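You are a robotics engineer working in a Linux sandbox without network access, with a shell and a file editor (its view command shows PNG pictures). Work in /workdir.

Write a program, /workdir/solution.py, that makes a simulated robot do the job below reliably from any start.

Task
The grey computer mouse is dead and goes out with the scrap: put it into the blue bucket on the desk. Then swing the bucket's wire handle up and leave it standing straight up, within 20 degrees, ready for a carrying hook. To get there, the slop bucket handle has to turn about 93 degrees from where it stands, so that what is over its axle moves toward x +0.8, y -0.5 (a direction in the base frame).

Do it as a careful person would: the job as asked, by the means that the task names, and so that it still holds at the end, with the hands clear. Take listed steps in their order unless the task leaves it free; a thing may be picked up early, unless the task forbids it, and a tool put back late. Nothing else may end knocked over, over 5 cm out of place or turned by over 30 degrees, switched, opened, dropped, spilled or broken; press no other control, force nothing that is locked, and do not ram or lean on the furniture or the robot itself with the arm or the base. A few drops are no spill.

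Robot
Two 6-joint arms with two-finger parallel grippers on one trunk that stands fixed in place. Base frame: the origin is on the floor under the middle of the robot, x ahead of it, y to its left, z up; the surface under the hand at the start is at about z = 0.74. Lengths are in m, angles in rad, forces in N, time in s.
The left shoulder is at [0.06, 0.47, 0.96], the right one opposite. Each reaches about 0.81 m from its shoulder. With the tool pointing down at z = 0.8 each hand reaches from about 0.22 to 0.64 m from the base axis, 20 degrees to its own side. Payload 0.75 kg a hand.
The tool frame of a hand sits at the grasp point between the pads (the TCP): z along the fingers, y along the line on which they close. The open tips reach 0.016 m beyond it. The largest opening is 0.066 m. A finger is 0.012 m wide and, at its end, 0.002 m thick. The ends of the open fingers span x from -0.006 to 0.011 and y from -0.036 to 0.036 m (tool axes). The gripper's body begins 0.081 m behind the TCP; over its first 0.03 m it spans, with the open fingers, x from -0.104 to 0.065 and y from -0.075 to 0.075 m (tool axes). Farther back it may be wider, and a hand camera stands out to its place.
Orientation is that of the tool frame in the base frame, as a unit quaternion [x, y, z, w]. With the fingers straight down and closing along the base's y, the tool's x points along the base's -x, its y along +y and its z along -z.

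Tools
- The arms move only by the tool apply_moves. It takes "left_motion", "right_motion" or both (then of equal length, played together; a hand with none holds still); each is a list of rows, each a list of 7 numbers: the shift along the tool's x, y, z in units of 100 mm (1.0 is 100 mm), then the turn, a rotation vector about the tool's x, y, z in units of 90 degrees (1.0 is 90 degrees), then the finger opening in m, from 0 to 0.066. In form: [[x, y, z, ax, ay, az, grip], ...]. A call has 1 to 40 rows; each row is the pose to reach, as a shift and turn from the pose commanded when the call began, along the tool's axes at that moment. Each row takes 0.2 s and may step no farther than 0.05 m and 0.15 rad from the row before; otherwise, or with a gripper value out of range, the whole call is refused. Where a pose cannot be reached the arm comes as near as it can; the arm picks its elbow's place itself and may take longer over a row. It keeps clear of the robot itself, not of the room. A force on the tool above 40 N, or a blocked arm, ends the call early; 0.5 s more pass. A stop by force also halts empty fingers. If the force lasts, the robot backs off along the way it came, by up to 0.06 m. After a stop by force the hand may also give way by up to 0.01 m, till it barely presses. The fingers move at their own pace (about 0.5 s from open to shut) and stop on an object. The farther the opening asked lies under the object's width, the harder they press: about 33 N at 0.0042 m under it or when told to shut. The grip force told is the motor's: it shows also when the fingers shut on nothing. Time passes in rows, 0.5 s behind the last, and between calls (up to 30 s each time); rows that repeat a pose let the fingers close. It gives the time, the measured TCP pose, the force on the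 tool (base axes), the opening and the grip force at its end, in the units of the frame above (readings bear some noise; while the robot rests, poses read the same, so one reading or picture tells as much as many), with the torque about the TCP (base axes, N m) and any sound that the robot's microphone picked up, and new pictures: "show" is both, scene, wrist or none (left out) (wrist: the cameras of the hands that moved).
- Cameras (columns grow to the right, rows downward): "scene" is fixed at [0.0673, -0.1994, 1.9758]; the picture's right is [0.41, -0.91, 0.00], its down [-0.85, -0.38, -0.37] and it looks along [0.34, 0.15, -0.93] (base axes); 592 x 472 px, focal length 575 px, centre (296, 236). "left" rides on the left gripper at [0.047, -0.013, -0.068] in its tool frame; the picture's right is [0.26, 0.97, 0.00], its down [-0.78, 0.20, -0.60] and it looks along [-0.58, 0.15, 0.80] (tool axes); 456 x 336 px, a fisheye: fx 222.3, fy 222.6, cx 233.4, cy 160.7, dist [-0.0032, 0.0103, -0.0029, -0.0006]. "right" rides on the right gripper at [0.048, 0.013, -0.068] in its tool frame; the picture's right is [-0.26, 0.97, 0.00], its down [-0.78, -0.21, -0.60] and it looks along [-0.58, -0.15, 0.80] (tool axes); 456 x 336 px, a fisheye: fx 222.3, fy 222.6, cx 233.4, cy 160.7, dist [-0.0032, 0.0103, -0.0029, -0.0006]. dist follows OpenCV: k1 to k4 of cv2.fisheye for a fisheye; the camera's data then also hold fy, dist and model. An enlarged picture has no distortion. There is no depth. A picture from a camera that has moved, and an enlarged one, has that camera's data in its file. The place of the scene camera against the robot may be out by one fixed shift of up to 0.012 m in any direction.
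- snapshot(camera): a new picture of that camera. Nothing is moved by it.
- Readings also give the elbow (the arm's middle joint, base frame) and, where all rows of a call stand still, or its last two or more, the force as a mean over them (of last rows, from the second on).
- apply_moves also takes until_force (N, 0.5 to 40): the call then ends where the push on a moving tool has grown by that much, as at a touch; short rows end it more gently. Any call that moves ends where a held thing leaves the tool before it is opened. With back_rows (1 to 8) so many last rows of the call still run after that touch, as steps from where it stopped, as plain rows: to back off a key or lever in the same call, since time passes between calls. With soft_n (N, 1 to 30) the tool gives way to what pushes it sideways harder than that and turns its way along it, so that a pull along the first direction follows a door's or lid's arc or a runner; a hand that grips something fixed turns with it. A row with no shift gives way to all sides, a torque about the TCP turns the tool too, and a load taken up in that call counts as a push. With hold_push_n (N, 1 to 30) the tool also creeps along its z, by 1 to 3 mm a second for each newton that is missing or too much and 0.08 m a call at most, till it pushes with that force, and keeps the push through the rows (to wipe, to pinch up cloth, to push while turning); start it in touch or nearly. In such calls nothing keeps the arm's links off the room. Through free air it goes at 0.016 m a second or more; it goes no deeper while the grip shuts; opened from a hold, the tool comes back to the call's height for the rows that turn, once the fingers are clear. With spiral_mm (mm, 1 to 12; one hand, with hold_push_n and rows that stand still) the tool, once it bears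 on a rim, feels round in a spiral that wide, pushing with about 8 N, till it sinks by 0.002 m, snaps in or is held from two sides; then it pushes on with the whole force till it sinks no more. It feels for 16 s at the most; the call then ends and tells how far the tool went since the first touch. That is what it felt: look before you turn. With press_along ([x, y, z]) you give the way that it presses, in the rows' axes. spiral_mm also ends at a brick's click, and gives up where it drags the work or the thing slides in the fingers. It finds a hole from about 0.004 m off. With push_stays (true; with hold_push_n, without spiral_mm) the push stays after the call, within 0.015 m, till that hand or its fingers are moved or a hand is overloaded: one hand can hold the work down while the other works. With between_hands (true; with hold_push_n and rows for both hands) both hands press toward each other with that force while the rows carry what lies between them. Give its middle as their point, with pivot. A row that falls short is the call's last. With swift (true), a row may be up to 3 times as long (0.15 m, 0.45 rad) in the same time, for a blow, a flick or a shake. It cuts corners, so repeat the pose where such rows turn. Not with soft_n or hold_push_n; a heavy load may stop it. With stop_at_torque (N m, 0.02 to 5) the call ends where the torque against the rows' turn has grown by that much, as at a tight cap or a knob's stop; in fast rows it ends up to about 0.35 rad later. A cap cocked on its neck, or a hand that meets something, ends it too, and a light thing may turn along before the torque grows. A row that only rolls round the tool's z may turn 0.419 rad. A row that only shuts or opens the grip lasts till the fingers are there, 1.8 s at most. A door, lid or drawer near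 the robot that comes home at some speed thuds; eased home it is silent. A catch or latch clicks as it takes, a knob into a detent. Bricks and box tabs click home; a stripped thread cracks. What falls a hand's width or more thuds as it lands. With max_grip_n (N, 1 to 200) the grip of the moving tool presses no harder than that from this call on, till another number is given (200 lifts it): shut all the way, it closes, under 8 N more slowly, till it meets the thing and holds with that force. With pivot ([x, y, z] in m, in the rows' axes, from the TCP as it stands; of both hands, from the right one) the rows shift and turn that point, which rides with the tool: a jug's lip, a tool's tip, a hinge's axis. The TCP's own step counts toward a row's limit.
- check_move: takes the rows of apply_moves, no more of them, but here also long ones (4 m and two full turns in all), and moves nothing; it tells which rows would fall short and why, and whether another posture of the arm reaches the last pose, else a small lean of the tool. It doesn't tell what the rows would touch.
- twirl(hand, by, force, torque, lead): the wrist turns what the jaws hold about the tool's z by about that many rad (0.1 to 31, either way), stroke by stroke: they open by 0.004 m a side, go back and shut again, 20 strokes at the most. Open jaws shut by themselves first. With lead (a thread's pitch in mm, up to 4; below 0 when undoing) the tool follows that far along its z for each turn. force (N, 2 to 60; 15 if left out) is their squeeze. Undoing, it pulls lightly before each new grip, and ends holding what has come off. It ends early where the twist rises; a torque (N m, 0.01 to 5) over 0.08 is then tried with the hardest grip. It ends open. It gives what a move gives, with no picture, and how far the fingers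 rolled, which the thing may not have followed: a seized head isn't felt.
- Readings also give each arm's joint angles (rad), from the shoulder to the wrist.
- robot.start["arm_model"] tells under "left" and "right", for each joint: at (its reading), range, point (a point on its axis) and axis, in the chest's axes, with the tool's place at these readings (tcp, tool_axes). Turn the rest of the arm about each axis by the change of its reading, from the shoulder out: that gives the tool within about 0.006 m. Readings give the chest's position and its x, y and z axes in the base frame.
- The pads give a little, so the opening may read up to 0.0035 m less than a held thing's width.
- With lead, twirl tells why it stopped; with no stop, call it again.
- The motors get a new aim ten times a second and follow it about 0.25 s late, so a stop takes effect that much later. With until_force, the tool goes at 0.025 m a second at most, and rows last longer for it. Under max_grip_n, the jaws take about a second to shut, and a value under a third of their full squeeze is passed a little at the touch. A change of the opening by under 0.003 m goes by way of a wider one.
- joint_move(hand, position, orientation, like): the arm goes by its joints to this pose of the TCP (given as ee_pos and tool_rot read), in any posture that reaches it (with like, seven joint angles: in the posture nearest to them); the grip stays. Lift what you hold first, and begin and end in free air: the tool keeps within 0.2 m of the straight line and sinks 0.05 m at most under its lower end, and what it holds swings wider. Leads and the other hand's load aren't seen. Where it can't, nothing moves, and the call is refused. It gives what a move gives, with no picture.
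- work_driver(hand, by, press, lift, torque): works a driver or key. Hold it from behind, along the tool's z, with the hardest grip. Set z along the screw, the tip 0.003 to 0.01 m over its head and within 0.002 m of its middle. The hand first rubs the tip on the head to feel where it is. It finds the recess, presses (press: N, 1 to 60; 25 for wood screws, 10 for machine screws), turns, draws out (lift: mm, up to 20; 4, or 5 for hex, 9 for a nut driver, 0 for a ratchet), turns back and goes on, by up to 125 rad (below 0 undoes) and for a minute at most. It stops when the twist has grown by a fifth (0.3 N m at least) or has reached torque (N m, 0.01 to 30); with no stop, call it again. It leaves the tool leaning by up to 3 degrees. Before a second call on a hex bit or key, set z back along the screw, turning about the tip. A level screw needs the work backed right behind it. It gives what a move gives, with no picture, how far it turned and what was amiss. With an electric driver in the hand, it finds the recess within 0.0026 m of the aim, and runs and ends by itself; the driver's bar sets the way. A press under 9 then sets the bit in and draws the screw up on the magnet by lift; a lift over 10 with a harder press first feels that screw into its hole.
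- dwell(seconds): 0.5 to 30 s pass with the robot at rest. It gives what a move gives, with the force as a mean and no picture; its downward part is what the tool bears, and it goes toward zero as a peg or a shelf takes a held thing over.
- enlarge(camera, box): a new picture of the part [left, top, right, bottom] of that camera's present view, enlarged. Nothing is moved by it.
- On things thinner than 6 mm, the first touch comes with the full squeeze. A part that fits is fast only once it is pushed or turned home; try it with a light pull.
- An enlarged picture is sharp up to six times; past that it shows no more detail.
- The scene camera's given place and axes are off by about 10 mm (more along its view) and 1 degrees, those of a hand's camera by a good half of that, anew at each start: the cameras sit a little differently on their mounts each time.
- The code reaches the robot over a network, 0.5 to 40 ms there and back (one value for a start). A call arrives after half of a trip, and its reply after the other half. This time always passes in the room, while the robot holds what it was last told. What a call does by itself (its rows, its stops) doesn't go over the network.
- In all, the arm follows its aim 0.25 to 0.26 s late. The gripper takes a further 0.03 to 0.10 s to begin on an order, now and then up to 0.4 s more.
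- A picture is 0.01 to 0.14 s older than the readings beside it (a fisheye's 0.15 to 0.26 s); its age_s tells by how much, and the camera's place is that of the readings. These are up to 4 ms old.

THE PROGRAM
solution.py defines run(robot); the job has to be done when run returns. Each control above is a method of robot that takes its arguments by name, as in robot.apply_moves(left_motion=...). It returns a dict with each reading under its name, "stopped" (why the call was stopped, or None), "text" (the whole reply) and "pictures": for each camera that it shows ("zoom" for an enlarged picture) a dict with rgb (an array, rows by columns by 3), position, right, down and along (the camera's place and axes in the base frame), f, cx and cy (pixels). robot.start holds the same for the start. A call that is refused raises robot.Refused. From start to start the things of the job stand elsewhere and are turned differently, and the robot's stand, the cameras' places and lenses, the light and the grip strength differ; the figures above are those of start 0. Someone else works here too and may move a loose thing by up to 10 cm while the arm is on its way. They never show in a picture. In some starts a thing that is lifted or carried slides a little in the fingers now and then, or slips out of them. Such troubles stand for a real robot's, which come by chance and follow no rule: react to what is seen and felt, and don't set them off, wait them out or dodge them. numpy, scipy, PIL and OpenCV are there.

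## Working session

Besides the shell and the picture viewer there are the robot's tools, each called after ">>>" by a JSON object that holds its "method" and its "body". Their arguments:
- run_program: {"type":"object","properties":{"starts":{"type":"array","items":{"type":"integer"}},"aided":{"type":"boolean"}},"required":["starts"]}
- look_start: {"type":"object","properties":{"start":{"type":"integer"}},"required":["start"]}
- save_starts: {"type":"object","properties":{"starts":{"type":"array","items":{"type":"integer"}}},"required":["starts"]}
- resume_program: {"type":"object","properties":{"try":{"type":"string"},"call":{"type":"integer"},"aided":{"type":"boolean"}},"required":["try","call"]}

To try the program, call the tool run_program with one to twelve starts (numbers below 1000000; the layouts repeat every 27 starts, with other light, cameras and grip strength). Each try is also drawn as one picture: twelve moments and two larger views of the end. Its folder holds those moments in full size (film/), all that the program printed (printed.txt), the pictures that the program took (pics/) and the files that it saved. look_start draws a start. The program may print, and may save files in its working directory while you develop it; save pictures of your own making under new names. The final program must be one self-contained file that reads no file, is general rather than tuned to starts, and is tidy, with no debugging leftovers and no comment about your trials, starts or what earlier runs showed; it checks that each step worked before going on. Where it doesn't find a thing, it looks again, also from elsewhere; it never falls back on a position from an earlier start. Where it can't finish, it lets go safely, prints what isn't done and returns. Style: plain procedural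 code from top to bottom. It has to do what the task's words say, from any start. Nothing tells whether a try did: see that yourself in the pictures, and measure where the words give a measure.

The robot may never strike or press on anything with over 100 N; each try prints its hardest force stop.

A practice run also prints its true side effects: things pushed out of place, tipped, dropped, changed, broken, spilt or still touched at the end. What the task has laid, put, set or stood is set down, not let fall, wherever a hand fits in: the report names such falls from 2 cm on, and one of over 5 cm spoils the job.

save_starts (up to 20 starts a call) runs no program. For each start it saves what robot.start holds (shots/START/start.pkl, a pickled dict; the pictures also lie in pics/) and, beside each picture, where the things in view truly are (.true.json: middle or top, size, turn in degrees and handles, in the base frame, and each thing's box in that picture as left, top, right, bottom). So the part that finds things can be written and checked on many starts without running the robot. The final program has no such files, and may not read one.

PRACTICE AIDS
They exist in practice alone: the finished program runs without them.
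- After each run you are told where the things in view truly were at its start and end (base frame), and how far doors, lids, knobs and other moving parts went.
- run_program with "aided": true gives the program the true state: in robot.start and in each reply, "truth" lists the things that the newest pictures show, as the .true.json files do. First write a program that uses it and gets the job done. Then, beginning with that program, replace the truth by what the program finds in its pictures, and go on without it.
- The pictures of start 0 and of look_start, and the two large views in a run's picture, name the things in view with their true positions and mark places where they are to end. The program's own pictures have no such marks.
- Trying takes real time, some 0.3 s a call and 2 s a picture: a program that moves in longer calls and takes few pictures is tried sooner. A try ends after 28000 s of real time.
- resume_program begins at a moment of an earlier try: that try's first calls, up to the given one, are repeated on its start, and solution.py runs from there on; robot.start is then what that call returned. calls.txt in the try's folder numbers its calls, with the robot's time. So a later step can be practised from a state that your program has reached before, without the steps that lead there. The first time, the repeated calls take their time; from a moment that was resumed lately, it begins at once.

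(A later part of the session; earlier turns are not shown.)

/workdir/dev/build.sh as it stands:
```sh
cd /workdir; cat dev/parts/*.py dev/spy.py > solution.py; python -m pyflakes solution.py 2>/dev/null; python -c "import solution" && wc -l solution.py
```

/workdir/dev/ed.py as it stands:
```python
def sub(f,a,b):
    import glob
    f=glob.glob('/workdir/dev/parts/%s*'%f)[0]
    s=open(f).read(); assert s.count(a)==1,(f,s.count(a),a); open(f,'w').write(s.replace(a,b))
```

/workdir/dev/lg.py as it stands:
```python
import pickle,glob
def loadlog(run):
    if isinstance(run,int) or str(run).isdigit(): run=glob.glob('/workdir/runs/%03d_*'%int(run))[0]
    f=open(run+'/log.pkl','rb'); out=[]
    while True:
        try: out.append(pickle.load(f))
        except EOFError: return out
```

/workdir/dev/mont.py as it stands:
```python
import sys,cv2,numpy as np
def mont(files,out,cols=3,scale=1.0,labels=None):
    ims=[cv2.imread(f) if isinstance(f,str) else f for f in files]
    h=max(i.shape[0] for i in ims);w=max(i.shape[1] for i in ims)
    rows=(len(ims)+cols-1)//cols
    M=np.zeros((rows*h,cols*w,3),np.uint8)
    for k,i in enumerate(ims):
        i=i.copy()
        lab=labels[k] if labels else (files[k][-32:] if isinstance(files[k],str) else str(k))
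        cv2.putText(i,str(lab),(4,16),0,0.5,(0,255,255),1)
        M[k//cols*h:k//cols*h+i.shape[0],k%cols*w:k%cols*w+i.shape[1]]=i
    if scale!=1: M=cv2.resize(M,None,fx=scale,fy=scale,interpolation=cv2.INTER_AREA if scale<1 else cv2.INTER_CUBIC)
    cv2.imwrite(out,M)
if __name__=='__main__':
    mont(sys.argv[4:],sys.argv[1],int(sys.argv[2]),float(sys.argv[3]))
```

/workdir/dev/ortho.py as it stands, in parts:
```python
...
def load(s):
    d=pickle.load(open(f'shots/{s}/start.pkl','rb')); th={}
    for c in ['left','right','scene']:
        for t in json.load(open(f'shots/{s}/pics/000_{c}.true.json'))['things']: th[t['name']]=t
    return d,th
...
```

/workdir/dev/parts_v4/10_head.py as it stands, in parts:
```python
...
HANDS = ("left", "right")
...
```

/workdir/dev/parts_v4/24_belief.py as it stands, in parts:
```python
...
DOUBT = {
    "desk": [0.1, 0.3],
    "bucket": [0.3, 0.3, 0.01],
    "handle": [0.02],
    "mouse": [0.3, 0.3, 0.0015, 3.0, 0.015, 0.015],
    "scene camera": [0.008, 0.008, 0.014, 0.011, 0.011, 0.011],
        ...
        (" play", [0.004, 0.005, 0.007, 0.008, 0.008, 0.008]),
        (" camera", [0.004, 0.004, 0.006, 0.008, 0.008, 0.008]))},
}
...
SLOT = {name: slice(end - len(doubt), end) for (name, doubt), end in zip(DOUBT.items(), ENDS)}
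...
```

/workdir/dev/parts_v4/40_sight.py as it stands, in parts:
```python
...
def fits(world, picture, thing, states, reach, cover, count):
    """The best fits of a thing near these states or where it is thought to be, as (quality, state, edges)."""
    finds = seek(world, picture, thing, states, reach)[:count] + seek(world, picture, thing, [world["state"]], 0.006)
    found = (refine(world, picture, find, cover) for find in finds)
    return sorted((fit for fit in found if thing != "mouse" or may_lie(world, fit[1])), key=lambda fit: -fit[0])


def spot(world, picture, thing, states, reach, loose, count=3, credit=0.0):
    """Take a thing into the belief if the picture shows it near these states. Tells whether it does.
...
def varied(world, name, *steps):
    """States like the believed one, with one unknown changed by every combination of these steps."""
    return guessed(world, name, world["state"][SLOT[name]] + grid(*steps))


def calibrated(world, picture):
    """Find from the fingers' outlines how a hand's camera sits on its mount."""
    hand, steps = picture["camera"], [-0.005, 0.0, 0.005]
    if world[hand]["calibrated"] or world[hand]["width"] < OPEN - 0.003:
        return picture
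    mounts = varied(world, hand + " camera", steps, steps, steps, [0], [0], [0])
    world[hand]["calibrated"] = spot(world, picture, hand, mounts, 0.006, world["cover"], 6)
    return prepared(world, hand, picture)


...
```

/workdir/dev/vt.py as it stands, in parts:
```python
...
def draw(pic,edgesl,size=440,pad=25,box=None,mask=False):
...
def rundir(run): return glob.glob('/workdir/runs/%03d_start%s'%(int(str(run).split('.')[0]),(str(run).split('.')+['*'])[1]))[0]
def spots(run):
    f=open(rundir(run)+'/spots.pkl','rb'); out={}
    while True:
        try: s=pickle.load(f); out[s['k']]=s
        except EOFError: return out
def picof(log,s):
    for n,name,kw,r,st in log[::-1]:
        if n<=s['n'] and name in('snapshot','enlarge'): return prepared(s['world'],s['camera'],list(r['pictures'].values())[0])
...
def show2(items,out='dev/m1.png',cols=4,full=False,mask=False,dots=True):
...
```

```bash
cd /workdir && head -22 runs/024_start61/trace.txt | cut -c1-220; grep -hE ' (left left|right right) ' runs/02[1-4]*/trace.txt | cut -c1-150; cat > /tmp/a.py <<'E'
exec(open('dev/vt.py').read())
show2([('24.61',[10,11,12,13])],full=True,cols=2)
E
python3 /tmp/a.py
```

```text
   s1 scene desk ok [0.54, 0.54, 0.25, 0.25, 'n192/339'] [-0.018  0.047] err [-0.018 -0.003] 0.2s
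   s2 scene bucket ok [0.53, 0.53, 0.13, 0.02, 'n119/119'] [0.416 0.16  0.   ] err [-0.019 -0.005 -0.384] 0.2s
#5 4.8 survey>park>travel>follow  l 9 [0.217 0.557 1.142] F [ 7  2 11] w 0.0659 
      dq [15 -3  2 -9  0  5] lead [-12  -9   4   9  -4 -10] mm [-1  0  0] lev 0.15
#6 7.2 survey>park>travel>follow  r 9 [ 0.236 -0.47   1.045] F [ 8 -2  7] w 0.0662 
      dq [-3 -2  1  2  4 -2] lead [  3 -11   5  -2  -8   2] mm [-1  0  0] lev 0.15
   s3 scene bucket ok [0.65, 0.65, 0.65, 0.64, 'n119/119'] [0.417 0.161 0.   ] err [-0.018 -0.004 -0.383] 0.3s
   s4 scene handle ok [0.75, 0.75, 'n87/124'] [-0.071] err [-0.019] 0.1s
   s8 scene mouse ok [0.72, 0.72, 0.72, 0.29, 'n228/228'] [ 0.521 -0.351  0.761 -0.487  0.008] err [-0.02   0.001 -0.001  0.002  0.008] 0.5s
   plan_pick right tilt -42 side -0.0 room 0.022 [ 0.396 -0.123] from [ 0.521 -0.351 -0.487]
#17 27.5 move_mouse>pick>travel>follow  r 30 [ 0.499 -0.336  0.829] F [-10  -7   5] w 0.0662 
      dq [-3  0  1 -5  0 -6] lead [ 6  3 -7  1 -4  1] mm [ 1 -1  0] lev 0.40
   s9 scene bucket ok [0.64, 0.63, 0.63, 0.63, 'n119/119'] [0.418 0.164 0.379] err [-0.017 -0.001 -0.005] 0.2s
   s10 right right ok [0.74, 0.73, 0.73, 0.73, 'n178/272'] [ 0.    -0.005  0.002  0.003  0.001  0.01 ] 0.5s
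   s11 right mouse ok [0.56, 0.41, 0.39, 0.19, 'n212/212'] [ 0.547 -0.359  0.761 -0.491  0.008] err [ 0.006 -0.007 -0.001 -0.002  0.008] 0.4s
#22 32.9 move_mouse>pick>glide  r 9 [ 0.545 -0.366  0.78 ] F [-11  -3   6] w 0.0662 
      dq [-5  0  0 -1  0  2] lead [ 1  3 -6 -3 -4  3] mm [ 1 -2  0] lev 0.44
   s12 right mouse ok [0.69, 0.69, 0.21, 0.18, 'n177/177'] [ 0.553 -0.36   0.76  -0.544  0.005] err [ 0.012 -0.008 -0.002 -0.055  0.005] 0.4s
#25 36.3 move_mouse>pick>glide  r 7 [ 0.57  -0.377  0.752] F [-13  -4   9] w 0.0662 
      dq [ -1  -3  -3   9   1 -10] lead [ -2   6  -3 -13  -5  15] mm [1 0 2] lev 0.46
   s13 right mouse ok [0.7, 0.69, 0.69, 0.32, 'n159/169'] [ 0.552 -0.362  0.759 -0.535  0.005] err [ 0.011 -0.01  -0.003 -0.046  0.005] 0.4s
#28 39.1 move_mouse>pick>fingers  r 4 [ 0.572 -0.378  0.752] F [-10  -4   8] w 0.0501 
   s8 right right ok [0.77, 0.77, 0.77, 0.77, 'n178/272'] [ 0.001  0.005  0.003 -0.005  0.004  0.002] 0.5s
   s18 left left ok [0.75, 0.75, 0.74, 0.74, 'n178/272'] [-0.005  0.     0.002  0.001 -0.004 -0.003] 0.5s
   s8 right right ok [0.7, 0.7, 0.69, 0.4, 'n178/272'] [-0.004  0.004  0.01  -0.006 -0.001  0.011] 0.4s
   s20 left left ok [0.77, 0.77, 0.77, 0.77, 'n178/272'] [ 0.002 -0.     0.007 -0.006  0.    -0.003] 0.4s
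   s8 right right ok [0.54, 0.54, 0.54, 0.52, 'n178/272'] [ 0.003  0.004  0.003 -0.003  0.004  0.001] 0.5s
   s20 left left ok [0.74, 0.74, 0.73, 0.73, 'n178/272'] [-0.    -0.006  0.     0.002 -0.003 -0.007] 0.4s
   s8 right right ok [0.81, 0.8, 0.8, 0.8, 'n178/272'] [-0.004 -0.    -0.005 -0.003  0.001 -0.008] 0.4s
   s19 left left ok [0.76, 0.76, 0.75, 0.75, 'n178/272'] [-0.005  0.002  0.001 -0.005 -0.004 -0.005] 0.4s
   s8 right right ok [0.8, 0.8, 0.8, 0.8, 'n178/272'] [-0.002 -0.003 -0.003 -0.002  0.003  0.008] 0.4s
   s20 left left ok [0.72, 0.72, 0.72, 0.72, 'n178/272'] [-0.004 -0.002  0.002  0.    -0.006  0.002] 0.4s
   s8 right right ok [0.62, 0.62, 0.62, 0.62, 'n178/272'] [ 0.002  0.005  0.008 -0.004  0.005  0.002] 0.5s
   s19 left left ok [0.81, 0.81, 0.81, 0.81, 'n178/272'] [ 0.007 -0.003  0.004 -0.002  0.    -0.002] 0.4s
   s8 right right ok [0.89, 0.89, 0.89, 0.89, 'n178/272'] [-0.001 -0.    -0.    -0.002  0.002  0.002] 0.5s
   s18 left left ok [0.78, 0.78, 0.78, 0.78, 'n178/272'] [ 0.003 -0.004  0.006  0.002 -0.    -0.008] 0.4s
   s10 left left ok [0.78, 0.78, 0.78, 0.57, 'n178/272'] [ 0.     0.001  0.011 -0.005 -0.002 -0.001] 0.5s
   s8 right right ok [0.57, 0.57, 0.57, 0.57, 'n178/272'] [ 0.004  0.003  0.004 -0.003  0.005  0.003] 0.4s
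   s27 left left ok [0.68, 0.68, 0.67, 0.67, 'n178/272'] [-0.    -0.006 -0.     0.003 -0.003 -0.005] 0.3s
   s8 right right ok [0.83, 0.83, 0.83, 0.83, 'n178/272'] [-0.004 -0.    -0.005 -0.003  0.001 -0.008] 0.4s
   s20 left left ok [0.74, 0.73, 0.73, 0.73, 'n178/272'] [-0.005  0.002  0.001 -0.003 -0.003 -0.006] 0.4s
   s8 right right ok [0.82, 0.82, 0.82, 0.82, 'n178/272'] [-0.002 -0.003 -0.003 -0.002  0.003  0.008] 0.4s
   s37 left left ok [0.69, 0.69, 0.69, 0.69, 'n178/272'] [-0.004 -0.002  0.002  0.    -0.005  0.003] 0.4s
   s8 right right ok [0.6, 0.6, 0.6, 0.6, 'n178/272'] [ 0.002 -0.003 -0.003  0.001  0.005 -0.002] 0.4s
   s20 left left ok [0.7, 0.7, 0.7, 0.7, 'n178/272'] [-0.001 -0.009  0.005  0.004 -0.003 -0.007] 0.4s
   s8 right right ok [0.68, 0.67, 0.49, 0.49, 'n178/272'] [-0.    -0.001  0.011 -0.004  0.003  0.006] 0.4s
   s18 left left ok [0.67, 0.67, 0.66, 0.66, 'n178/272'] [ 0.004  0.004  0.    -0.006  0.    -0.007] 0.4s
   s8 right right ok [0.89, 0.88, 0.88, 0.88, 'n178/272'] [-0.005 -0.001 -0.007  0.     0.001  0.003] 0.4s
   s18 left left ok [0.7, 0.7, 0.7, 0.7, 'n178/272'] [ 0.003  0.     0.001 -0.003  0.001 -0.006] 0.4s
   s8 right right ok [0.73, 0.73, 0.73, 0.73, 'n178/272'] [-0.002 -0.003  0.008 -0.001 -0.001  0.011] 0.4s
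   s20 left left ok [0.68, 0.68, 0.68, 0.68, 'n178/272'] [-0.002  0.001 -0.008  0.    -0.002 -0.007] 0.3s
   s14 right right ok [0.8, 0.8, 0.79, 0.79, 'n178/272'] [-0.005 -0.003 -0.    -0.002  0.001 -0.007] 0.4s
   s19 left left ok [0.7, 0.7, 0.7, 0.7, 'n178/272'] [ 0.     0.001  0.01  -0.005 -0.002 -0.002] 0.4s
   s10 right right ok [0.82, 0.81, 0.81, 0.81, 'n178/272'] [-0.004 -0.    -0.005 -0.002  0.001 -0.008] 0.3s
   s22 left left ok [0.73, 0.73, 0.73, 0.72, 'n178/272'] [-0.005  0.002  0.001 -0.003 -0.004 -0.006] 0.3s
   s8 right right ok [0.9, 0.9, 0.89, 0.89, 'n178/272'] [-0.006 -0.003  0.002 -0.002 -0.001  0.004] 0.4s
   s29 left left ok [0.65, 0.65, 0.65, 0.65, 'n178/272'] [ 0.002  0.001  0.002 -0.003 -0.001 -0.002] 0.4s
   s9 right right ok [0.88, 0.88, 0.88, 0.88, 'n178/272'] [ 0.     0.002 -0.002 -0.004  0.004  0.   ] 0.3s
   s19 left left ok [0.73, 0.73, 0.73, 0.72, 'n178/272'] [-0.     0.003  0.008 -0.007 -0.001 -0.004] 0.3s
   s10 right right ok [0.77, 0.77, 0.76, 0.76, 'n178/272'] [ 0.004 -0.004  0.007  0.002  0.006  0.003] 0.3s
   s33 left left ok [0.69, 0.69, 0.69, 0.69, 'n178/272'] [ 0.     0.002  0.007 -0.004 -0.001  0.   ] 0.3s
   s8 right right ok [0.86, 0.86, 0.86, 0.86, 'n178/272'] [-0.001 -0.006  0.005  0.002  0.003  0.005] 0.3s
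   s17 left left ok [0.76, 0.76, 0.76, 0.76, 'n178/272'] [ 0.002 -0.002  0.001  0.005  0.    -0.006] 0.3s
   s13 right right ok [0.84, 0.83, 0.83, 0.83, 'n178/272'] [-0.005 -0.003  0.001 -0.001  0.    -0.009] 0.3s
   s25 left left ok [0.55, 0.55, 0.54, 0.54, 'n178/272'] [ 0.002  0.003  0.005 -0.004  0.001 -0.002] 0.3s
   s10 right right ok [0.78, 0.78, 0.78, 0.77, 'n178/272'] [-0.    -0.001 -0.002 -0.003  0.003  0.005] 0.5s
   s22 left left ok [0.69, 0.69, 0.69, 0.68, 'n178/272'] [ 0.008 -0.001  0.003 -0.005  0.    -0.004] 0.4s
   s11 right right ok [0.85, 0.84, 0.84, 0.69, 'n178/272'] [-0.012  0.006 -0.004 -0.005 -0.002  0.003] 0.4s
   s23 left left ok [0.73, 0.73, 0.73, 0.72, 'n178/272'] [-0.003  0.004  0.001 -0.003 -0.004 -0.009] 0.4s
   s10 right right ok [0.75, 0.75, 0.75, 0.75, 'n178/272'] [ 0.     0.001 -0.001 -0.005  0.003  0.006] 0.5s
   s22 left left ok [0.75, 0.75, 0.75, 0.75, 'n178/272'] [ 0.002 -0.001  0.008 -0.003 -0.    -0.004] 0.4s
   s9 right right ok [0.74, 0.74, 0.74, 0.74, 'n178/272'] [ 0.     0.     0.002 -0.002  0.004  0.006] 0.4s
   s20 left left ok [0.61, 0.61, 0.6, 0.6, 'n178/272'] [ 0.003 -0.001  0.007 -0.004 -0.001  0.007] 0.6s
   s10 right right ok [0.67, 0.67, 0.67, 0.67, 'n178/272'] [-0.006 -0.005 -0.003 -0.001  0.001 -0.013] 0.5s
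   s21 left left ok [0.69, 0.69, 0.57, 0.57, 'n178/272'] [-0.003 -0.001  0.011 -0.007 -0.005  0.005] 0.6s
   s10 right right ok [0.67, 0.66, 0.66, 0.66, 'n178/272'] [ 0.006  0.003  0.007 -0.003  0.007  0.005] 0.5s
   s22 left left ok [0.67, 0.66, 0.66, 0.66, 'n178/272'] [-0.001  0.001  0.006 -0.004 -0.002 -0.007] 0.5s
   s10 right right ok [0.73, 0.73, 0.73, 0.73, 'n178/272'] [ 0.002 -0.002  0.011 -0.004  0.004  0.004] 0.5s
   s61 left left ok [0.77, 0.77, 0.77, 0.77, 'n178/272'] [ 0.001  0.    -0.007 -0.001 -0.003 -0.003] 0.5s
   s10 right right ok [0.74, 0.73, 0.73, 0.73, 'n178/272'] [ 0.    -0.005  0.002  0.003  0.001  0.01 ] 0.5s
   s21 left left ok [0.63, 0.63, 0.63, 0.63, 'n178/272'] [-0.004  0.004 -0.007 -0.006 -0.005  0.001] 0.4s
   s10 right right ok [0.8, 0.79, 0.79, 0.79, 'n178/272'] [-0.001  0.001  0.006 -0.004  0.003  0.001] 0.4s
   s22 left left ok [0.64, 0.64, 0.64, 0.64, 'n178/272'] [ 0.003 -0.001 -0.002 -0.    -0.001  0.001] 0.7s
   s9 right right ok [0.85, 0.85, 0.85, 0.84, 'n178/272'] [-0.006 -0.002 -0.009 -0.002  0.001 -0.001] 0.4s
   s37 left left ok [0.72, 0.72, 0.72, 0.72, 'n178/272'] [ 0.003  0.001  0.003  0.001  0.001 -0.012] 0.4s
   s10 right right ok [0.85, 0.85, 0.85, 0.85, 'n178/272'] [-0.006 -0.     0.001 -0.002  0.    -0.001] 0.4s
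   s22 left left ok [0.67, 0.67, 0.59, 0.59, 'n178/272'] [ 0.003  0.003 -0.012 -0.006  0.     0.004] 0.4s
   s11 left left ok [0.87, 0.87, 0.87, 0.86, 'n178/272'] [ 0.003  0.002  0.002 -0.005 -0.002 -0.001] 0.4s
```

View /workdir/dev/m1.png

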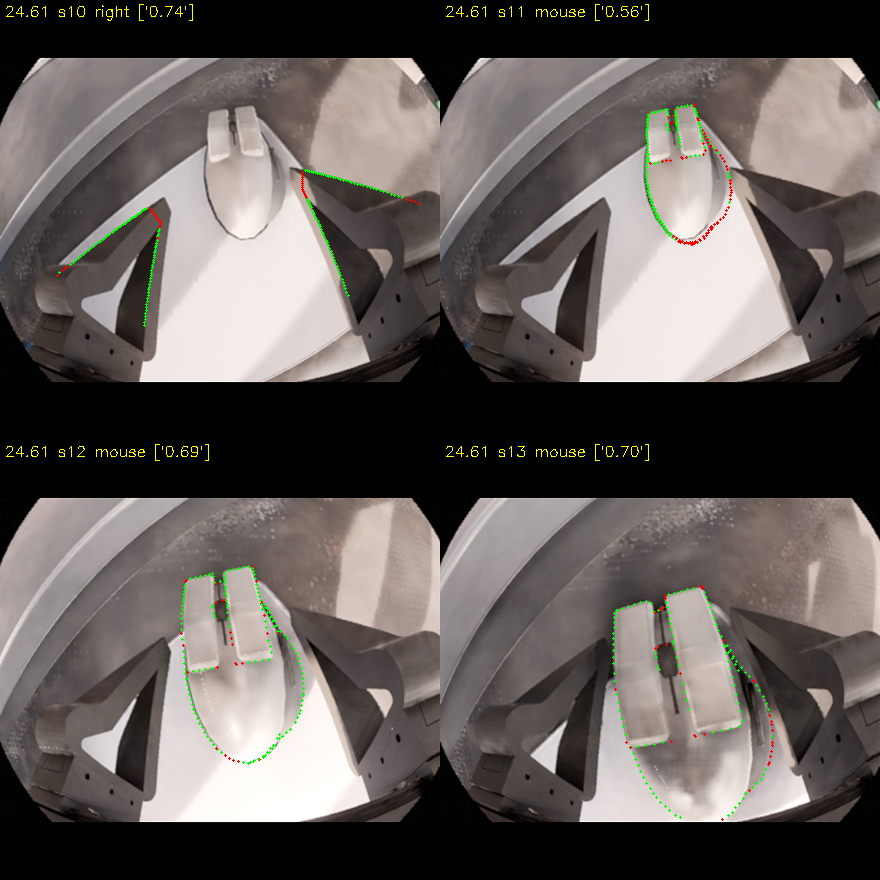

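```bash
cd /workdir && cat > dev/mkcal.py <<'E'
# collect calibration pictures -> dev/cal.pkl
exec(open('dev/vt.py').read())
out=[]
for d in sorted(glob.glob('runs/02[1-9]_*')+glob.glob('runs/01[6-9]_*')+glob.glob('runs/03*_*')):
    run='%d.%s'%(int(d[5:8]),d.split('start')[1])
    try: L=loadlog(d); S=spots(run)
    except Exception as e: print(run,e); continue
    for s in S.values():
        if s['thing'] in HANDS:
            out.append((run,s['thing'],s['world'],picof(L,s),s['found'][0] if s['found'] else None))
pickle.dump(out,open('dev/cal.pkl','wb')); print(len(out))
E
python3 dev/mkcal.py; cat > dev/t10.py <<'E'
exec(open('dev/vt.py').read())
np.set_printoptions(precision=1)
C=pickle.load(open('dev/cal.pkl','rb')); part=int(sys.argv[1])
for run,h,w,pic,old in C[part::2]:
    w['cover']=np.diag(np.concatenate(list(DOUBT.values()))**2); w['state'][SLOT[h+' camera']]=0
    st=[-.005,0,.005]
    a=fits(w,pic,h,varied(w,h+' camera',st,st,st,[0],[0],[0]),0.006,w['cover'],6)[0]
    res=[]
    for z in (-.012,-.006,0,.006,.012):
        res+=fits(w,pic,h,varied(w,h+' camera',st,st,[z],[0],[0],[0]),0.006,w['cover'],2)[:2]
    res.sort(key=lambda f:-f[0]); b=res[0]
    m=lambda f:f[1][SLOT[h+' camera']][:3]*1000
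    oth=[f for f in res if np.linalg.norm(m(f)-m(b))>4][:1]
    print(run,h[0],'%.2f'%a[0],m(a),'| %.2f'%b[0],m(b),'DIFF' if np.linalg.norm(m(a)-m(b))>3 else '',*['rival %.2f %s'%(f[0],m(f)) for f in oth if f[0]>b[0]-.15],flush=True)
E
export OMP_NUM_THREADS=1 OPENBLAS_NUM_THREADS=1; (python3 dev/t10.py 0 > /tmp/o1 &  python3 dev/t10.py 1 > /tmp/o2; wait); cat /tmp/o1 /tmp/o2 | wc -l;  cat /tmp/o1 /tmp/o2 | grep -E 'DIFF|rival'
```

```text
90
90
16.25 r 0.81 [ 3.   2.8 -4.4] | 0.81 [ 3.   2.8 -4.4]  rival 0.71 [0.8 0.7 3.4]
18.14 r 0.87 [-3.4  1.4 -6.8] | 0.87 [-3.4  1.4 -6.8]  rival 0.73 [-5.6 -1.   2.6]
18.25 r 0.83 [ 3.   2.8 -4.4] | 0.84 [ 3.   2.8 -4.4]  rival 0.71 [0.8 0.7 3.5]
19.14 r 0.87 [-3.4  1.4 -6.8] | 0.87 [-3.4  1.4 -6.8]  rival 0.73 [-5.6 -1.   2.6]
21.10 r 0.79 [1.  5.  2.7] | 0.79 [1.  5.  2.7]  rival 0.66 [-1.6  2.6 11. ]
21.11 r 0.70 [-3.5  3.7  9.5] | 0.72 [-3.5  3.7  9.5]  rival 0.59 [-5.3  5.8  3.9]
21.13 r 0.56 [3.4 3.5 2.7] | 0.56 [3.4 3.5 2.6]  rival 0.56 [ 0.7  1.1 10.7]
21.16 r 0.81 [-4.5 -0.3 -5.2] | 0.81 [-4.5 -0.3 -5.2]  rival 0.69 [-0.8 -3.6  5.5]
21.17 r 0.81 [-2.1 -3.  -3. ] | 0.81 [-2.1 -3.  -3. ]  rival 0.67 [-4.3 -4.9  5.3]
22.16 l 0.74 [-4.9  1.7  0.8] | 0.73 [-4.9  1.7  0.8]  rival 0.68 [-2.7  0.1  6.9]
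22.19 l 0.67 [3.8 4.1 0. ] | 0.67 [3.8 4.1 0. ]  rival 0.61 [5.9 1.8 8.2]
22.22 l 0.70 [3.4 0.4 1.3] | 0.70 [3.4 0.4 1.3]  rival 0.60 [ 5.7 -1.7  9.6]
22.23 l 0.68 [-2.3  1.1 -7.7] | 0.68 [-2.3  1.1 -7.7]  rival 0.64 [-0.3 -0.5 -1.4]
23.16 l 0.73 [-4.8  1.7  0.9] | 0.73 [-4.8  1.7  0.9]  rival 0.67 [-2.7  0.1  7. ]
23.24 l 0.65 [1.7 0.9 1.5] | 0.66 [1.7 0.9 1.5]  rival 0.56 [-1.3 -4.2 13.7]
23.41 l 0.73 [-0.   3.3  8.1] | 0.75 [-0.   3.4  8.1]  rival 0.61 [1.2 4.9 4.2]
23.52 l 0.69 [0.4 1.8 7. ] | 0.71 [0.4 1.8 7. ]  rival 0.56 [1.7 3.3 3.1]
23.9 l 0.55 [1.8 3.1 5.2] | 0.62 [ 0.3  1.5 10.5] DIFF rival 0.54 [1.8 3.1 5.2]
24.55 l 0.73 [-2.7  3.7  1.2] | 0.73 [-2.7  3.7  1.2]  rival 0.66 [-0.3  1.9  8.1]
24.57 l 0.61 [ 3.  -1.5  7.3] | 0.75 [ 1.  -3.5 12.9] DIFF rival 0.61 [ 2.9 -1.6  7.6]
24.60 l 0.77 [ 1.2  0.1 -7.5] | 0.77 [ 1.2  0.1 -7.4]  rival 0.64 [-0.2 -5.3 10.5]
24.61 l 0.63 [-3.5  4.  -7.2] | 0.63 [-3.5  4.  -7.2]  rival 0.59 [-2.3  1.   0.9]
24.63 l 0.64 [ 2.8 -1.  -1.9] | 0.65 [ 2.8 -1.  -1.9]  rival 0.53 [-0.2 -3.4  7.5]
24.64 l 0.72 [2.7 1.  3.2] | 0.73 [2.7 1.  3.2]  rival 0.64 [ 5.  -0.8 10.2]
24.65 l 0.67 [  3.1   3.1 -12.5] | 0.67 [  3.1   3.1 -12.5]  rival 0.62 [ 1.5 -2.4  5.1]
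18.25 l 0.66 [1. 2. 5.] | 0.67 [1.  2.1 4.9]  rival 0.56 [2.3 3.5 1. ]
18.26 l 0.81 [-1.4  3.9  1.8] | 0.81 [-1.4  3.9  1.8]  rival 0.67 [0.9 1.8 9.1]
18.7 l 0.59 [-3.6 -3.3  0.7] | 0.59 [-3.6 -3.3  0.7]  rival 0.52 [-1.5 -5.   6.9]
19.7 l 0.58 [-3.9 -3.2  0.1] | 0.58 [-3.9 -3.2  0.1]  rival 0.52 [-1.5 -5.   6.8]
21.10 l 0.75 [-4.6  0.4  2.4] | 0.75 [-4.6  0.4  2.5]  rival 0.61 [-2.3 -1.2  8.4]
21.13 l 0.73 [-0.5 -5.9  0.2] | 0.74 [-0.5 -5.9  0.3]  rival 0.62 [ 1.6 -7.4  6.8]
21.16 l 0.76 [-4.8  1.6  0.8] | 0.75 [-4.8  1.6  0.9]  rival 0.66 [-2.6 -0.2  7.3]
22.13 r 0.57 [3.6 3.  3.9] | 0.57 [3.6 3.  3.9]  rival 0.56 [ 0.8  1.  11. ]
22.16 r 0.83 [-4.4 -0.2 -5.2] | 0.83 [-4.4 -0.2 -5.2]  rival 0.69 [-0.8 -3.6  5.4]
22.17 r 0.82 [-2. -3. -3.] | 0.82 [-2. -3. -3.]  rival 0.68 [-4.3 -4.9  5.4]
22.18 r 0.60 [ 1.8 -3.1 -3.2] | 0.65 [ 3.6 -1.3 -9.8] DIFF rival 0.61 [ 1.8 -3.1 -3.2]
22.22 r 0.89 [-5.1 -1.4 -6.8] | 0.89 [-5.1 -1.4 -6.8]  rival 0.75 [-3.9 -6.4 11. ]
22.23 r 0.73 [-1.6 -2.8  8.3] | 0.86 [ -2.9   2.7 -10.2] DIFF rival 0.73 [-1.7 -2.7  8.3]
22.9 r 0.80 [-4.5 -2.9 -0.2] | 0.80 [-4.5 -2.9 -0.2]  rival 0.66 [-1.1 -5.9  9.8]
23.16 r 0.82 [-4.4 -0.3 -5.2] | 0.82 [-4.4 -0.3 -5.2]  rival 0.68 [-0.8 -3.6  5.5]
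23.9 r 0.84 [-4.8 -3.2  0.6] | 0.84 [-4.8 -3.2  0.6]  rival 0.72 [-1.  -6.8 11.4]
24.54 r 0.78 [-0.5 -1.3 -1.9] | 0.78 [-0.5 -1.3 -1.9]  rival 0.66 [-2.8 -3.5  6.5]
24.55 r 0.85 [-11.9   5.6  -4.4] | 0.85 [-11.9   5.6  -4.4]  rival 0.73 [-10.6  -0.6  14.6]
24.56 r 0.75 [ 0.4  1.1 -1.1] | 0.75 [ 0.4  1.1 -1.1]  rival 0.68 [-1.8 -0.9  6.5]
24.57 r 0.74 [0.2 0.3 2.2] | 0.75 [0.2 0.3 2.2]  rival 0.64 [-2.1 -1.8  9.6]
24.58 r 0.67 [-5.7 -5.4 -3.5] | 0.89 [ -3.9  -3.4 -12. ] DIFF
24.59 r 0.67 [6.5 2.9 6.6] | 0.67 [6.5 2.9 6.6]  rival 0.62 [ 4.   1.2 12.6]
24.61 r 0.74 [ 0.1 -5.2  2.5] | 0.83 [ -1.   -0.1 -15.7] DIFF rival 0.74 [ 0.1 -5.2  2.5]
24.64 r 0.85 [-5.8 -2.4 -9.2] | 0.84 [-5.8 -2.4 -9.2]  rival 0.73 [-4.4 -7.5  8.3]
```

```bash
cd /workdir && cat > dev/t10.py <<'E'
exec(open('dev/vt.py').read())
np.set_printoptions(precision=1)
C=pickle.load(open('dev/cal.pkl','rb')); part=int(sys.argv[1]); out=[]
for run,h,w,pic,old in C[part::2]:
    D=dict(DOUBT); D[h+' camera']=[0.004, 0.004, 0.007, 0.008, 0.008, 0.008]
    w['cover']=np.diag(np.concatenate(list(D.values()))**2); w['state'][SLOT[h+' camera']]=0
    st=[-.005,0,.005]; t=time.time()
    res=fits(w,pic,h,varied(w,h+' camera',st,st,np.arange(-.018,.019,.003),[0],[0],[0]),0.006,w['cover'],16); a=res[0]; t=time.time()-t
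    for z in np.arange(-.02,.021,.005):
        res+=fits(w,pic,h,varied(w,h+' camera',st,st,[z],[0],[0],[0]),0.006,w['cover'],2)[:2]
    res.sort(key=lambda f:-f[0]); b=res[0]
    m=lambda f:f[1][SLOT[h+' camera']][:3]*1000
    oth=[f for f in res if np.linalg.norm(m(f)-m(b))>4][:1]
    print(run,h[0],'%.2f'%a[0],m(a),'| %.2f'%b[0],m(b),'DIFF' if np.linalg.norm(m(a)-m(b))>3 else '','NEW' if np.linalg.norm(m(old)-m(b))>3 else '',*['rival %.2f %s'%(f[0],m(f)) for f in oth if f[0]>b[0]-.06],'%.1fs'%t,flush=True)
    out.append((b[0]-(oth[0][0] if oth else 0),run,h,draw(pic,[b[2]],box=(228,185,140))))
pickle.dump(out,open('/tmp/cal%d.pkl'%part,'wb'))
E
export OMP_NUM_THREADS=1 OPENBLAS_NUM_THREADS=1; (python3 dev/t10.py 0 > /tmp/o1 &  python3 dev/t10.py 1 > /tmp/o2; wait); cat /tmp/o1 /tmp/o2 | grep -E 'DIFF|rival|NEW'; cat > /tmp/a.py <<'E'
exec(open('dev/vt.py').read())
o=sorted(pickle.load(open('/tmp/cal0.pkl','rb'))+pickle.load(open('/tmp/cal1.pkl','rb')),key=lambda x:x[0])[:12]
mont([x[3][40:330] for x in o],'dev/m1.png',4,1,['%s %s %.2f'%(x[1],x[2],x[0]) for x in o])
E
python3 /tmp/a.py
```

```text
21.13 r 0.57 [ 0.8  1.1 10.6] | 0.58 [ 0.8  1.1 10.6]  NEW rival 0.56 [3.5 3.4 2.9] 1.4s
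22.16 l 0.74 [-4.9  1.7  0.8] | 0.74 [-4.9  1.7  0.8]   rival 0.69 [-2.7  0.1  7. ] 1.3s
22.19 l 0.67 [3.8 4.  0. ] | 0.67 [3.8 4.1 0. ]   rival 0.61 [5.9 1.7 8.3] 1.5s
22.23 l 0.68 [-2.3  1.1 -7.7] | 0.68 [-2.3  1.1 -7.7]   rival 0.64 [-0.3 -0.5 -1.4] 1.4s
23.16 l 0.73 [-4.8  1.7  0.9] | 0.73 [-4.8  1.7  0.9]   rival 0.68 [-2.7  0.1  7. ] 1.4s
23.9 l 0.63 [ 0.3  1.5 10.5] | 0.63 [ 0.3  1.5 10.5]  NEW rival 0.61 [ 2.6 -1.2 18.8] 1.4s
24.55 l 0.73 [-2.7  3.7  1.2] | 0.73 [-2.7  3.7  1.2]   rival 0.69 [-0.4  1.8  8.2] 1.4s
24.57 l 0.75 [ 1.  -3.4 12.9] | 0.75 [ 1.  -3.4 12.9]  NEW 1.4s
24.61 l 0.64 [-3.5  4.1 -7.3] | 0.64 [-3.5  4.1 -7.3]   rival 0.59 [-2.3  1.   0.9] 1.6s
24.63 l 0.65 [ 2.8 -1.  -1.9] | 0.65 [ 2.8 -1.  -1.9]   rival 0.63 [ 1.4 -6.1 15. ] 1.4s
24.65 l 0.67 [  3.1   3.1 -12.6] | 0.67 [  3.1   3.1 -12.6]   rival 0.62 [ 1.5 -2.4  5.1] 1.4s
19.7 l 0.59 [-3.8 -3.2  0.2] | 0.59 [-3.8 -3.2  0.2]   rival 0.54 [-1.5 -5.   6.8] 1.4s
22.13 r 0.57 [3.7 2.9 4.1] | 0.58 [ 0.9  1.  10.9] DIFF NEW rival 0.57 [3.7 2.9 4.1] 1.4s
22.18 r 0.67 [ 3.6 -1.2 -9.9] | 0.67 [ 3.6 -1.2 -9.9]  NEW rival 0.62 [ 1.8 -3.1 -3.3] 1.4s
22.23 r 0.86 [ -2.9   2.7 -10.3] | 0.86 [ -2.9   2.7 -10.3]  NEW 1.5s
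24.58 r 0.90 [ -3.9  -3.3 -12.1] | 0.90 [ -3.9  -3.3 -12.1]  NEW 1.3s
24.61 r 0.84 [ -1.   -0.1 -15.9] | 0.84 [ -1.   -0.1 -15.9]  NEW 1.4s
```

View /workdir/dev/m1.png

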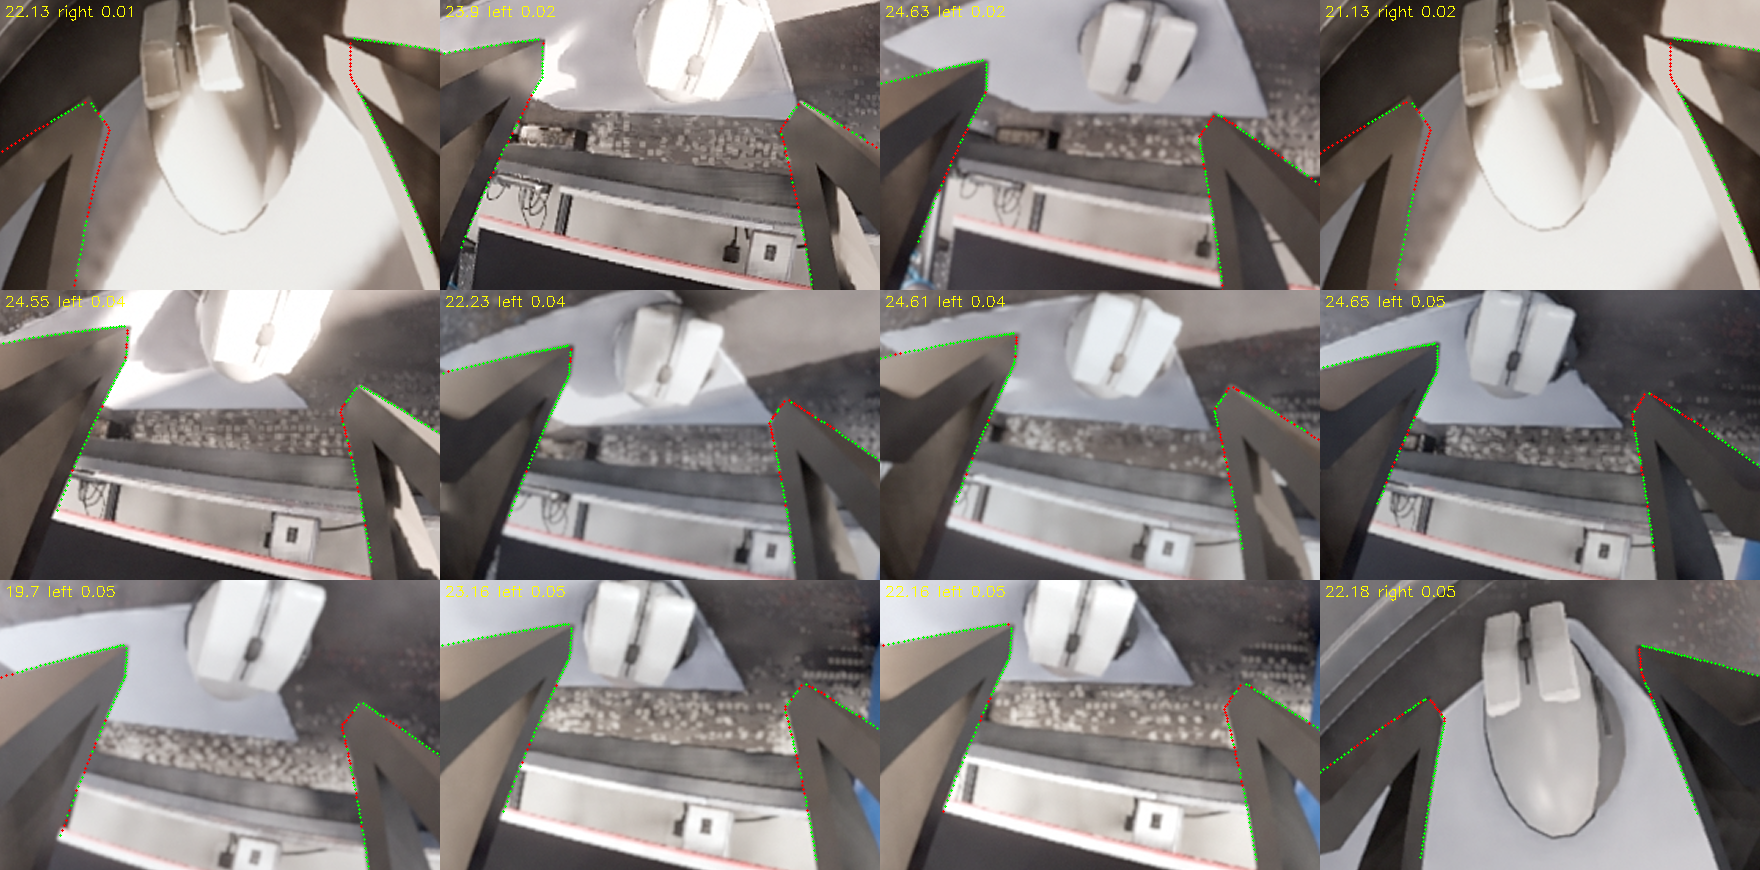

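```bash
cd /workdir && cat > dev/t10.py <<'E'
exec(open('dev/vt.py').read())
np.set_printoptions(precision=1)
C=pickle.load(open('dev/cal.pkl','rb')); part=int(sys.argv[1]); out=[]
C=list({(c[0].split('.')[1],c[1]):c for c in C}.values())
for run,h,w,pic,old in C[part::2]:
    D=dict(DOUBT); D[h+' camera']=[0.004, 0.004, 0.007, 0.008, 0.008, 0.008]
    w['cover']=np.diag(np.concatenate(list(D.values()))**2); w['state'][SLOT[h+' camera']]=0
    first=pickle.load(open(rundir(run)+'/log.pkl','rb'))[3]['pictures'][h]['rgb']
    st=[-.005,0,.005]; m=lambda f:f[1][SLOT[h+' camera']][:3]*1000; row=[]
    for rgb in (pic['rgb'],first,pic['rgb']/2+first/2,np.maximum(pic['rgb'],first)):
        res=fits(w,dict(pic,rgb=rgb),h,varied(w,h+' camera',st,st,np.arange(-.018,.019,.003),[0],[0],[0]),0.006,w['cover'],16); b=res[0]
        oth=[f for f in res if np.linalg.norm(m(f)-m(b))>4][:1]
        row.append((b[0],b[0]-(oth[0][0] if oth else 0),m(b)))
    out.append((run,h,row))
pickle.dump(out,open('/tmp/cal%d.pkl'%part,'wb'))
E
export OMP_NUM_THREADS=1 OPENBLAS_NUM_THREADS=1; (python3 dev/t10.py 0 > /tmp/o1 &  python3 dev/t10.py 1 > /tmp/o2; wait);  cat > /tmp/a.py <<'E'
import pickle,numpy as np
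np.set_printoptions(precision=2,suppress=True)
o=pickle.load(open('/tmp/cal0.pkl','rb'))+pickle.load(open('/tmp/cal1.pkl','rb'))
for k,n in enumerate(['now','start','mean','max']):
    print(n,'q',np.percentile([r[k][0] for _,_,r in o],[0,10,50]),'margin',np.percentile([r[k][1] for _,_,r in o],[0,5,10,25,50]))
for run,h,r in o:
    med=np.median([x[2] for x in r],0); d=[np.linalg.norm(x[2]-med) for x in r]
    if max(d)>3: print(run,h[0],*['| %.2f %.2f z%.0f'%(x[0],x[1],x[2][2]) for x in r])
E
python3 /tmp/a.py
```

```text
now q [0.57 0.67 0.75] margin [0.   0.04 0.06 0.1  0.15]
start q [0.51 0.56 0.64] margin [0.   0.01 0.01 0.05 0.08]
mean q [0.57 0.64 0.72] margin [0.04 0.06 0.07 0.1  0.13]
max q [0.6  0.66 0.73] margin [0.04 0.07 0.08 0.1  0.14]
21.10 r | 0.79 0.12 z3 | 0.53 0.01 z11 | 0.72 0.10 z3 | 0.74 0.10 z2
21.11 r | 0.74 0.14 z10 | 0.62 0.00 z18 | 0.68 0.06 z9 | 0.69 0.08 z10
22.18 l | 0.71 0.18 z5 | 0.51 0.08 z-1 | 0.71 0.16 z5 | 0.70 0.26 z4
24.54 r | 0.77 0.13 z-2 | 0.52 0.01 z5 | 0.63 0.04 z-2 | 0.68 0.09 z-2
24.60 r | 0.76 0.19 z11 | 0.55 0.06 z5 | 0.64 0.07 z11 | 0.63 0.08 z10
19.7 l | 0.59 0.08 z0 | 0.61 0.00 z7 | 0.64 0.04 z1 | 0.62 0.04 z0
22.17 l | 0.71 0.17 z2 | 0.65 0.14 z-1 | 0.60 0.16 z2 | 0.71 0.16 z2
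24.55 l | 0.73 0.08 z1 | 0.69 0.01 z9 | 0.72 0.11 z2 | 0.74 0.10 z1
```

```bash
cd /workdir && python3 - <<'E'
import pickle,numpy as np
o=pickle.load(open('/tmp/cal0.pkl','rb'))+pickle.load(open('/tmp/cal1.pkl','rb'))
for run,h,r in o:
    if run.endswith('.13') or r[3][1]<.07: print(run,h[0],*['| %.2f %.2f z%.0f'%(x[0],x[1],x[2][2]) for x in r])
print(np.std([r[3][2] for _,_,r in o],0),np.mean([r[3][2] for _,_,r in o],0))
E
cat > /tmp/e.py <<'E'
exec(open('dev/ed.py').read())
sub('40','''    """Find from the fingers' outlines how a hand's camera sits on its mount."""''','''    """Find how a hand's camera sits on its mount, from the open fingers' outlines against the lighter of two backgrounds."""''')
sub('40','''    mounts = varied(world, hand + " camera", steps, steps, steps, [0], [0], [0])
    world[hand]["calibrated"] = spot(world, picture, hand, mounts, 0.006, world["cover"], 6)
''','''    both = dict(picture, rgb=np.maximum(picture["rgb"], world["robot"].start["pictures"][hand]["rgb"]))
    mounts = varied(world, hand + " camera", steps, steps, np.linspace(-0.018, 0.018, 13), [0], [0], [0])
    world[hand]["calibrated"] = spot(world, both, hand, mounts, 0.008, world["cover"], 20)
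''')
sub('24','[0.004, 0.004, 0.006, 0.008, 0.008, 0.008]','[0.004, 0.004, 0.007, 0.008, 0.008, 0.008]')
E
python3 /tmp/e.py
```

```text
22.13 r | 0.57 0.00 z4 | 0.60 0.09 z5 | 0.57 0.04 z5 | 0.60 0.07 z5
22.23 l | 0.68 0.04 z-8 | 0.60 0.05 z-8 | 0.68 0.11 z-7 | 0.69 0.06 z-8
24.59 r | 0.70 0.06 z7 | 0.62 0.05 z5 | 0.67 0.10 z6 | 0.63 0.06 z5
19.7 l | 0.59 0.08 z0 | 0.61 0.00 z7 | 0.64 0.04 z1 | 0.62 0.04 z0
22.13 l | 0.68 0.18 z-0 | 0.72 0.08 z0 | 0.70 0.11 z1 | 0.75 0.13 z-0
23.16 l | 0.73 0.06 z1 | 0.72 0.11 z1 | 0.71 0.08 z2 | 0.70 0.07 z0
24.54 l | 0.70 0.14 z3 | 0.65 0.13 z3 | 0.67 0.08 z3 | 0.68 0.07 z3
[3.67031723 2.90109169 6.38957712] [-0.23180568  0.10322631  0.83982427]
```

```bash
cd /workdir && bash dev/build.sh
```

```text
1720 solution.py
```

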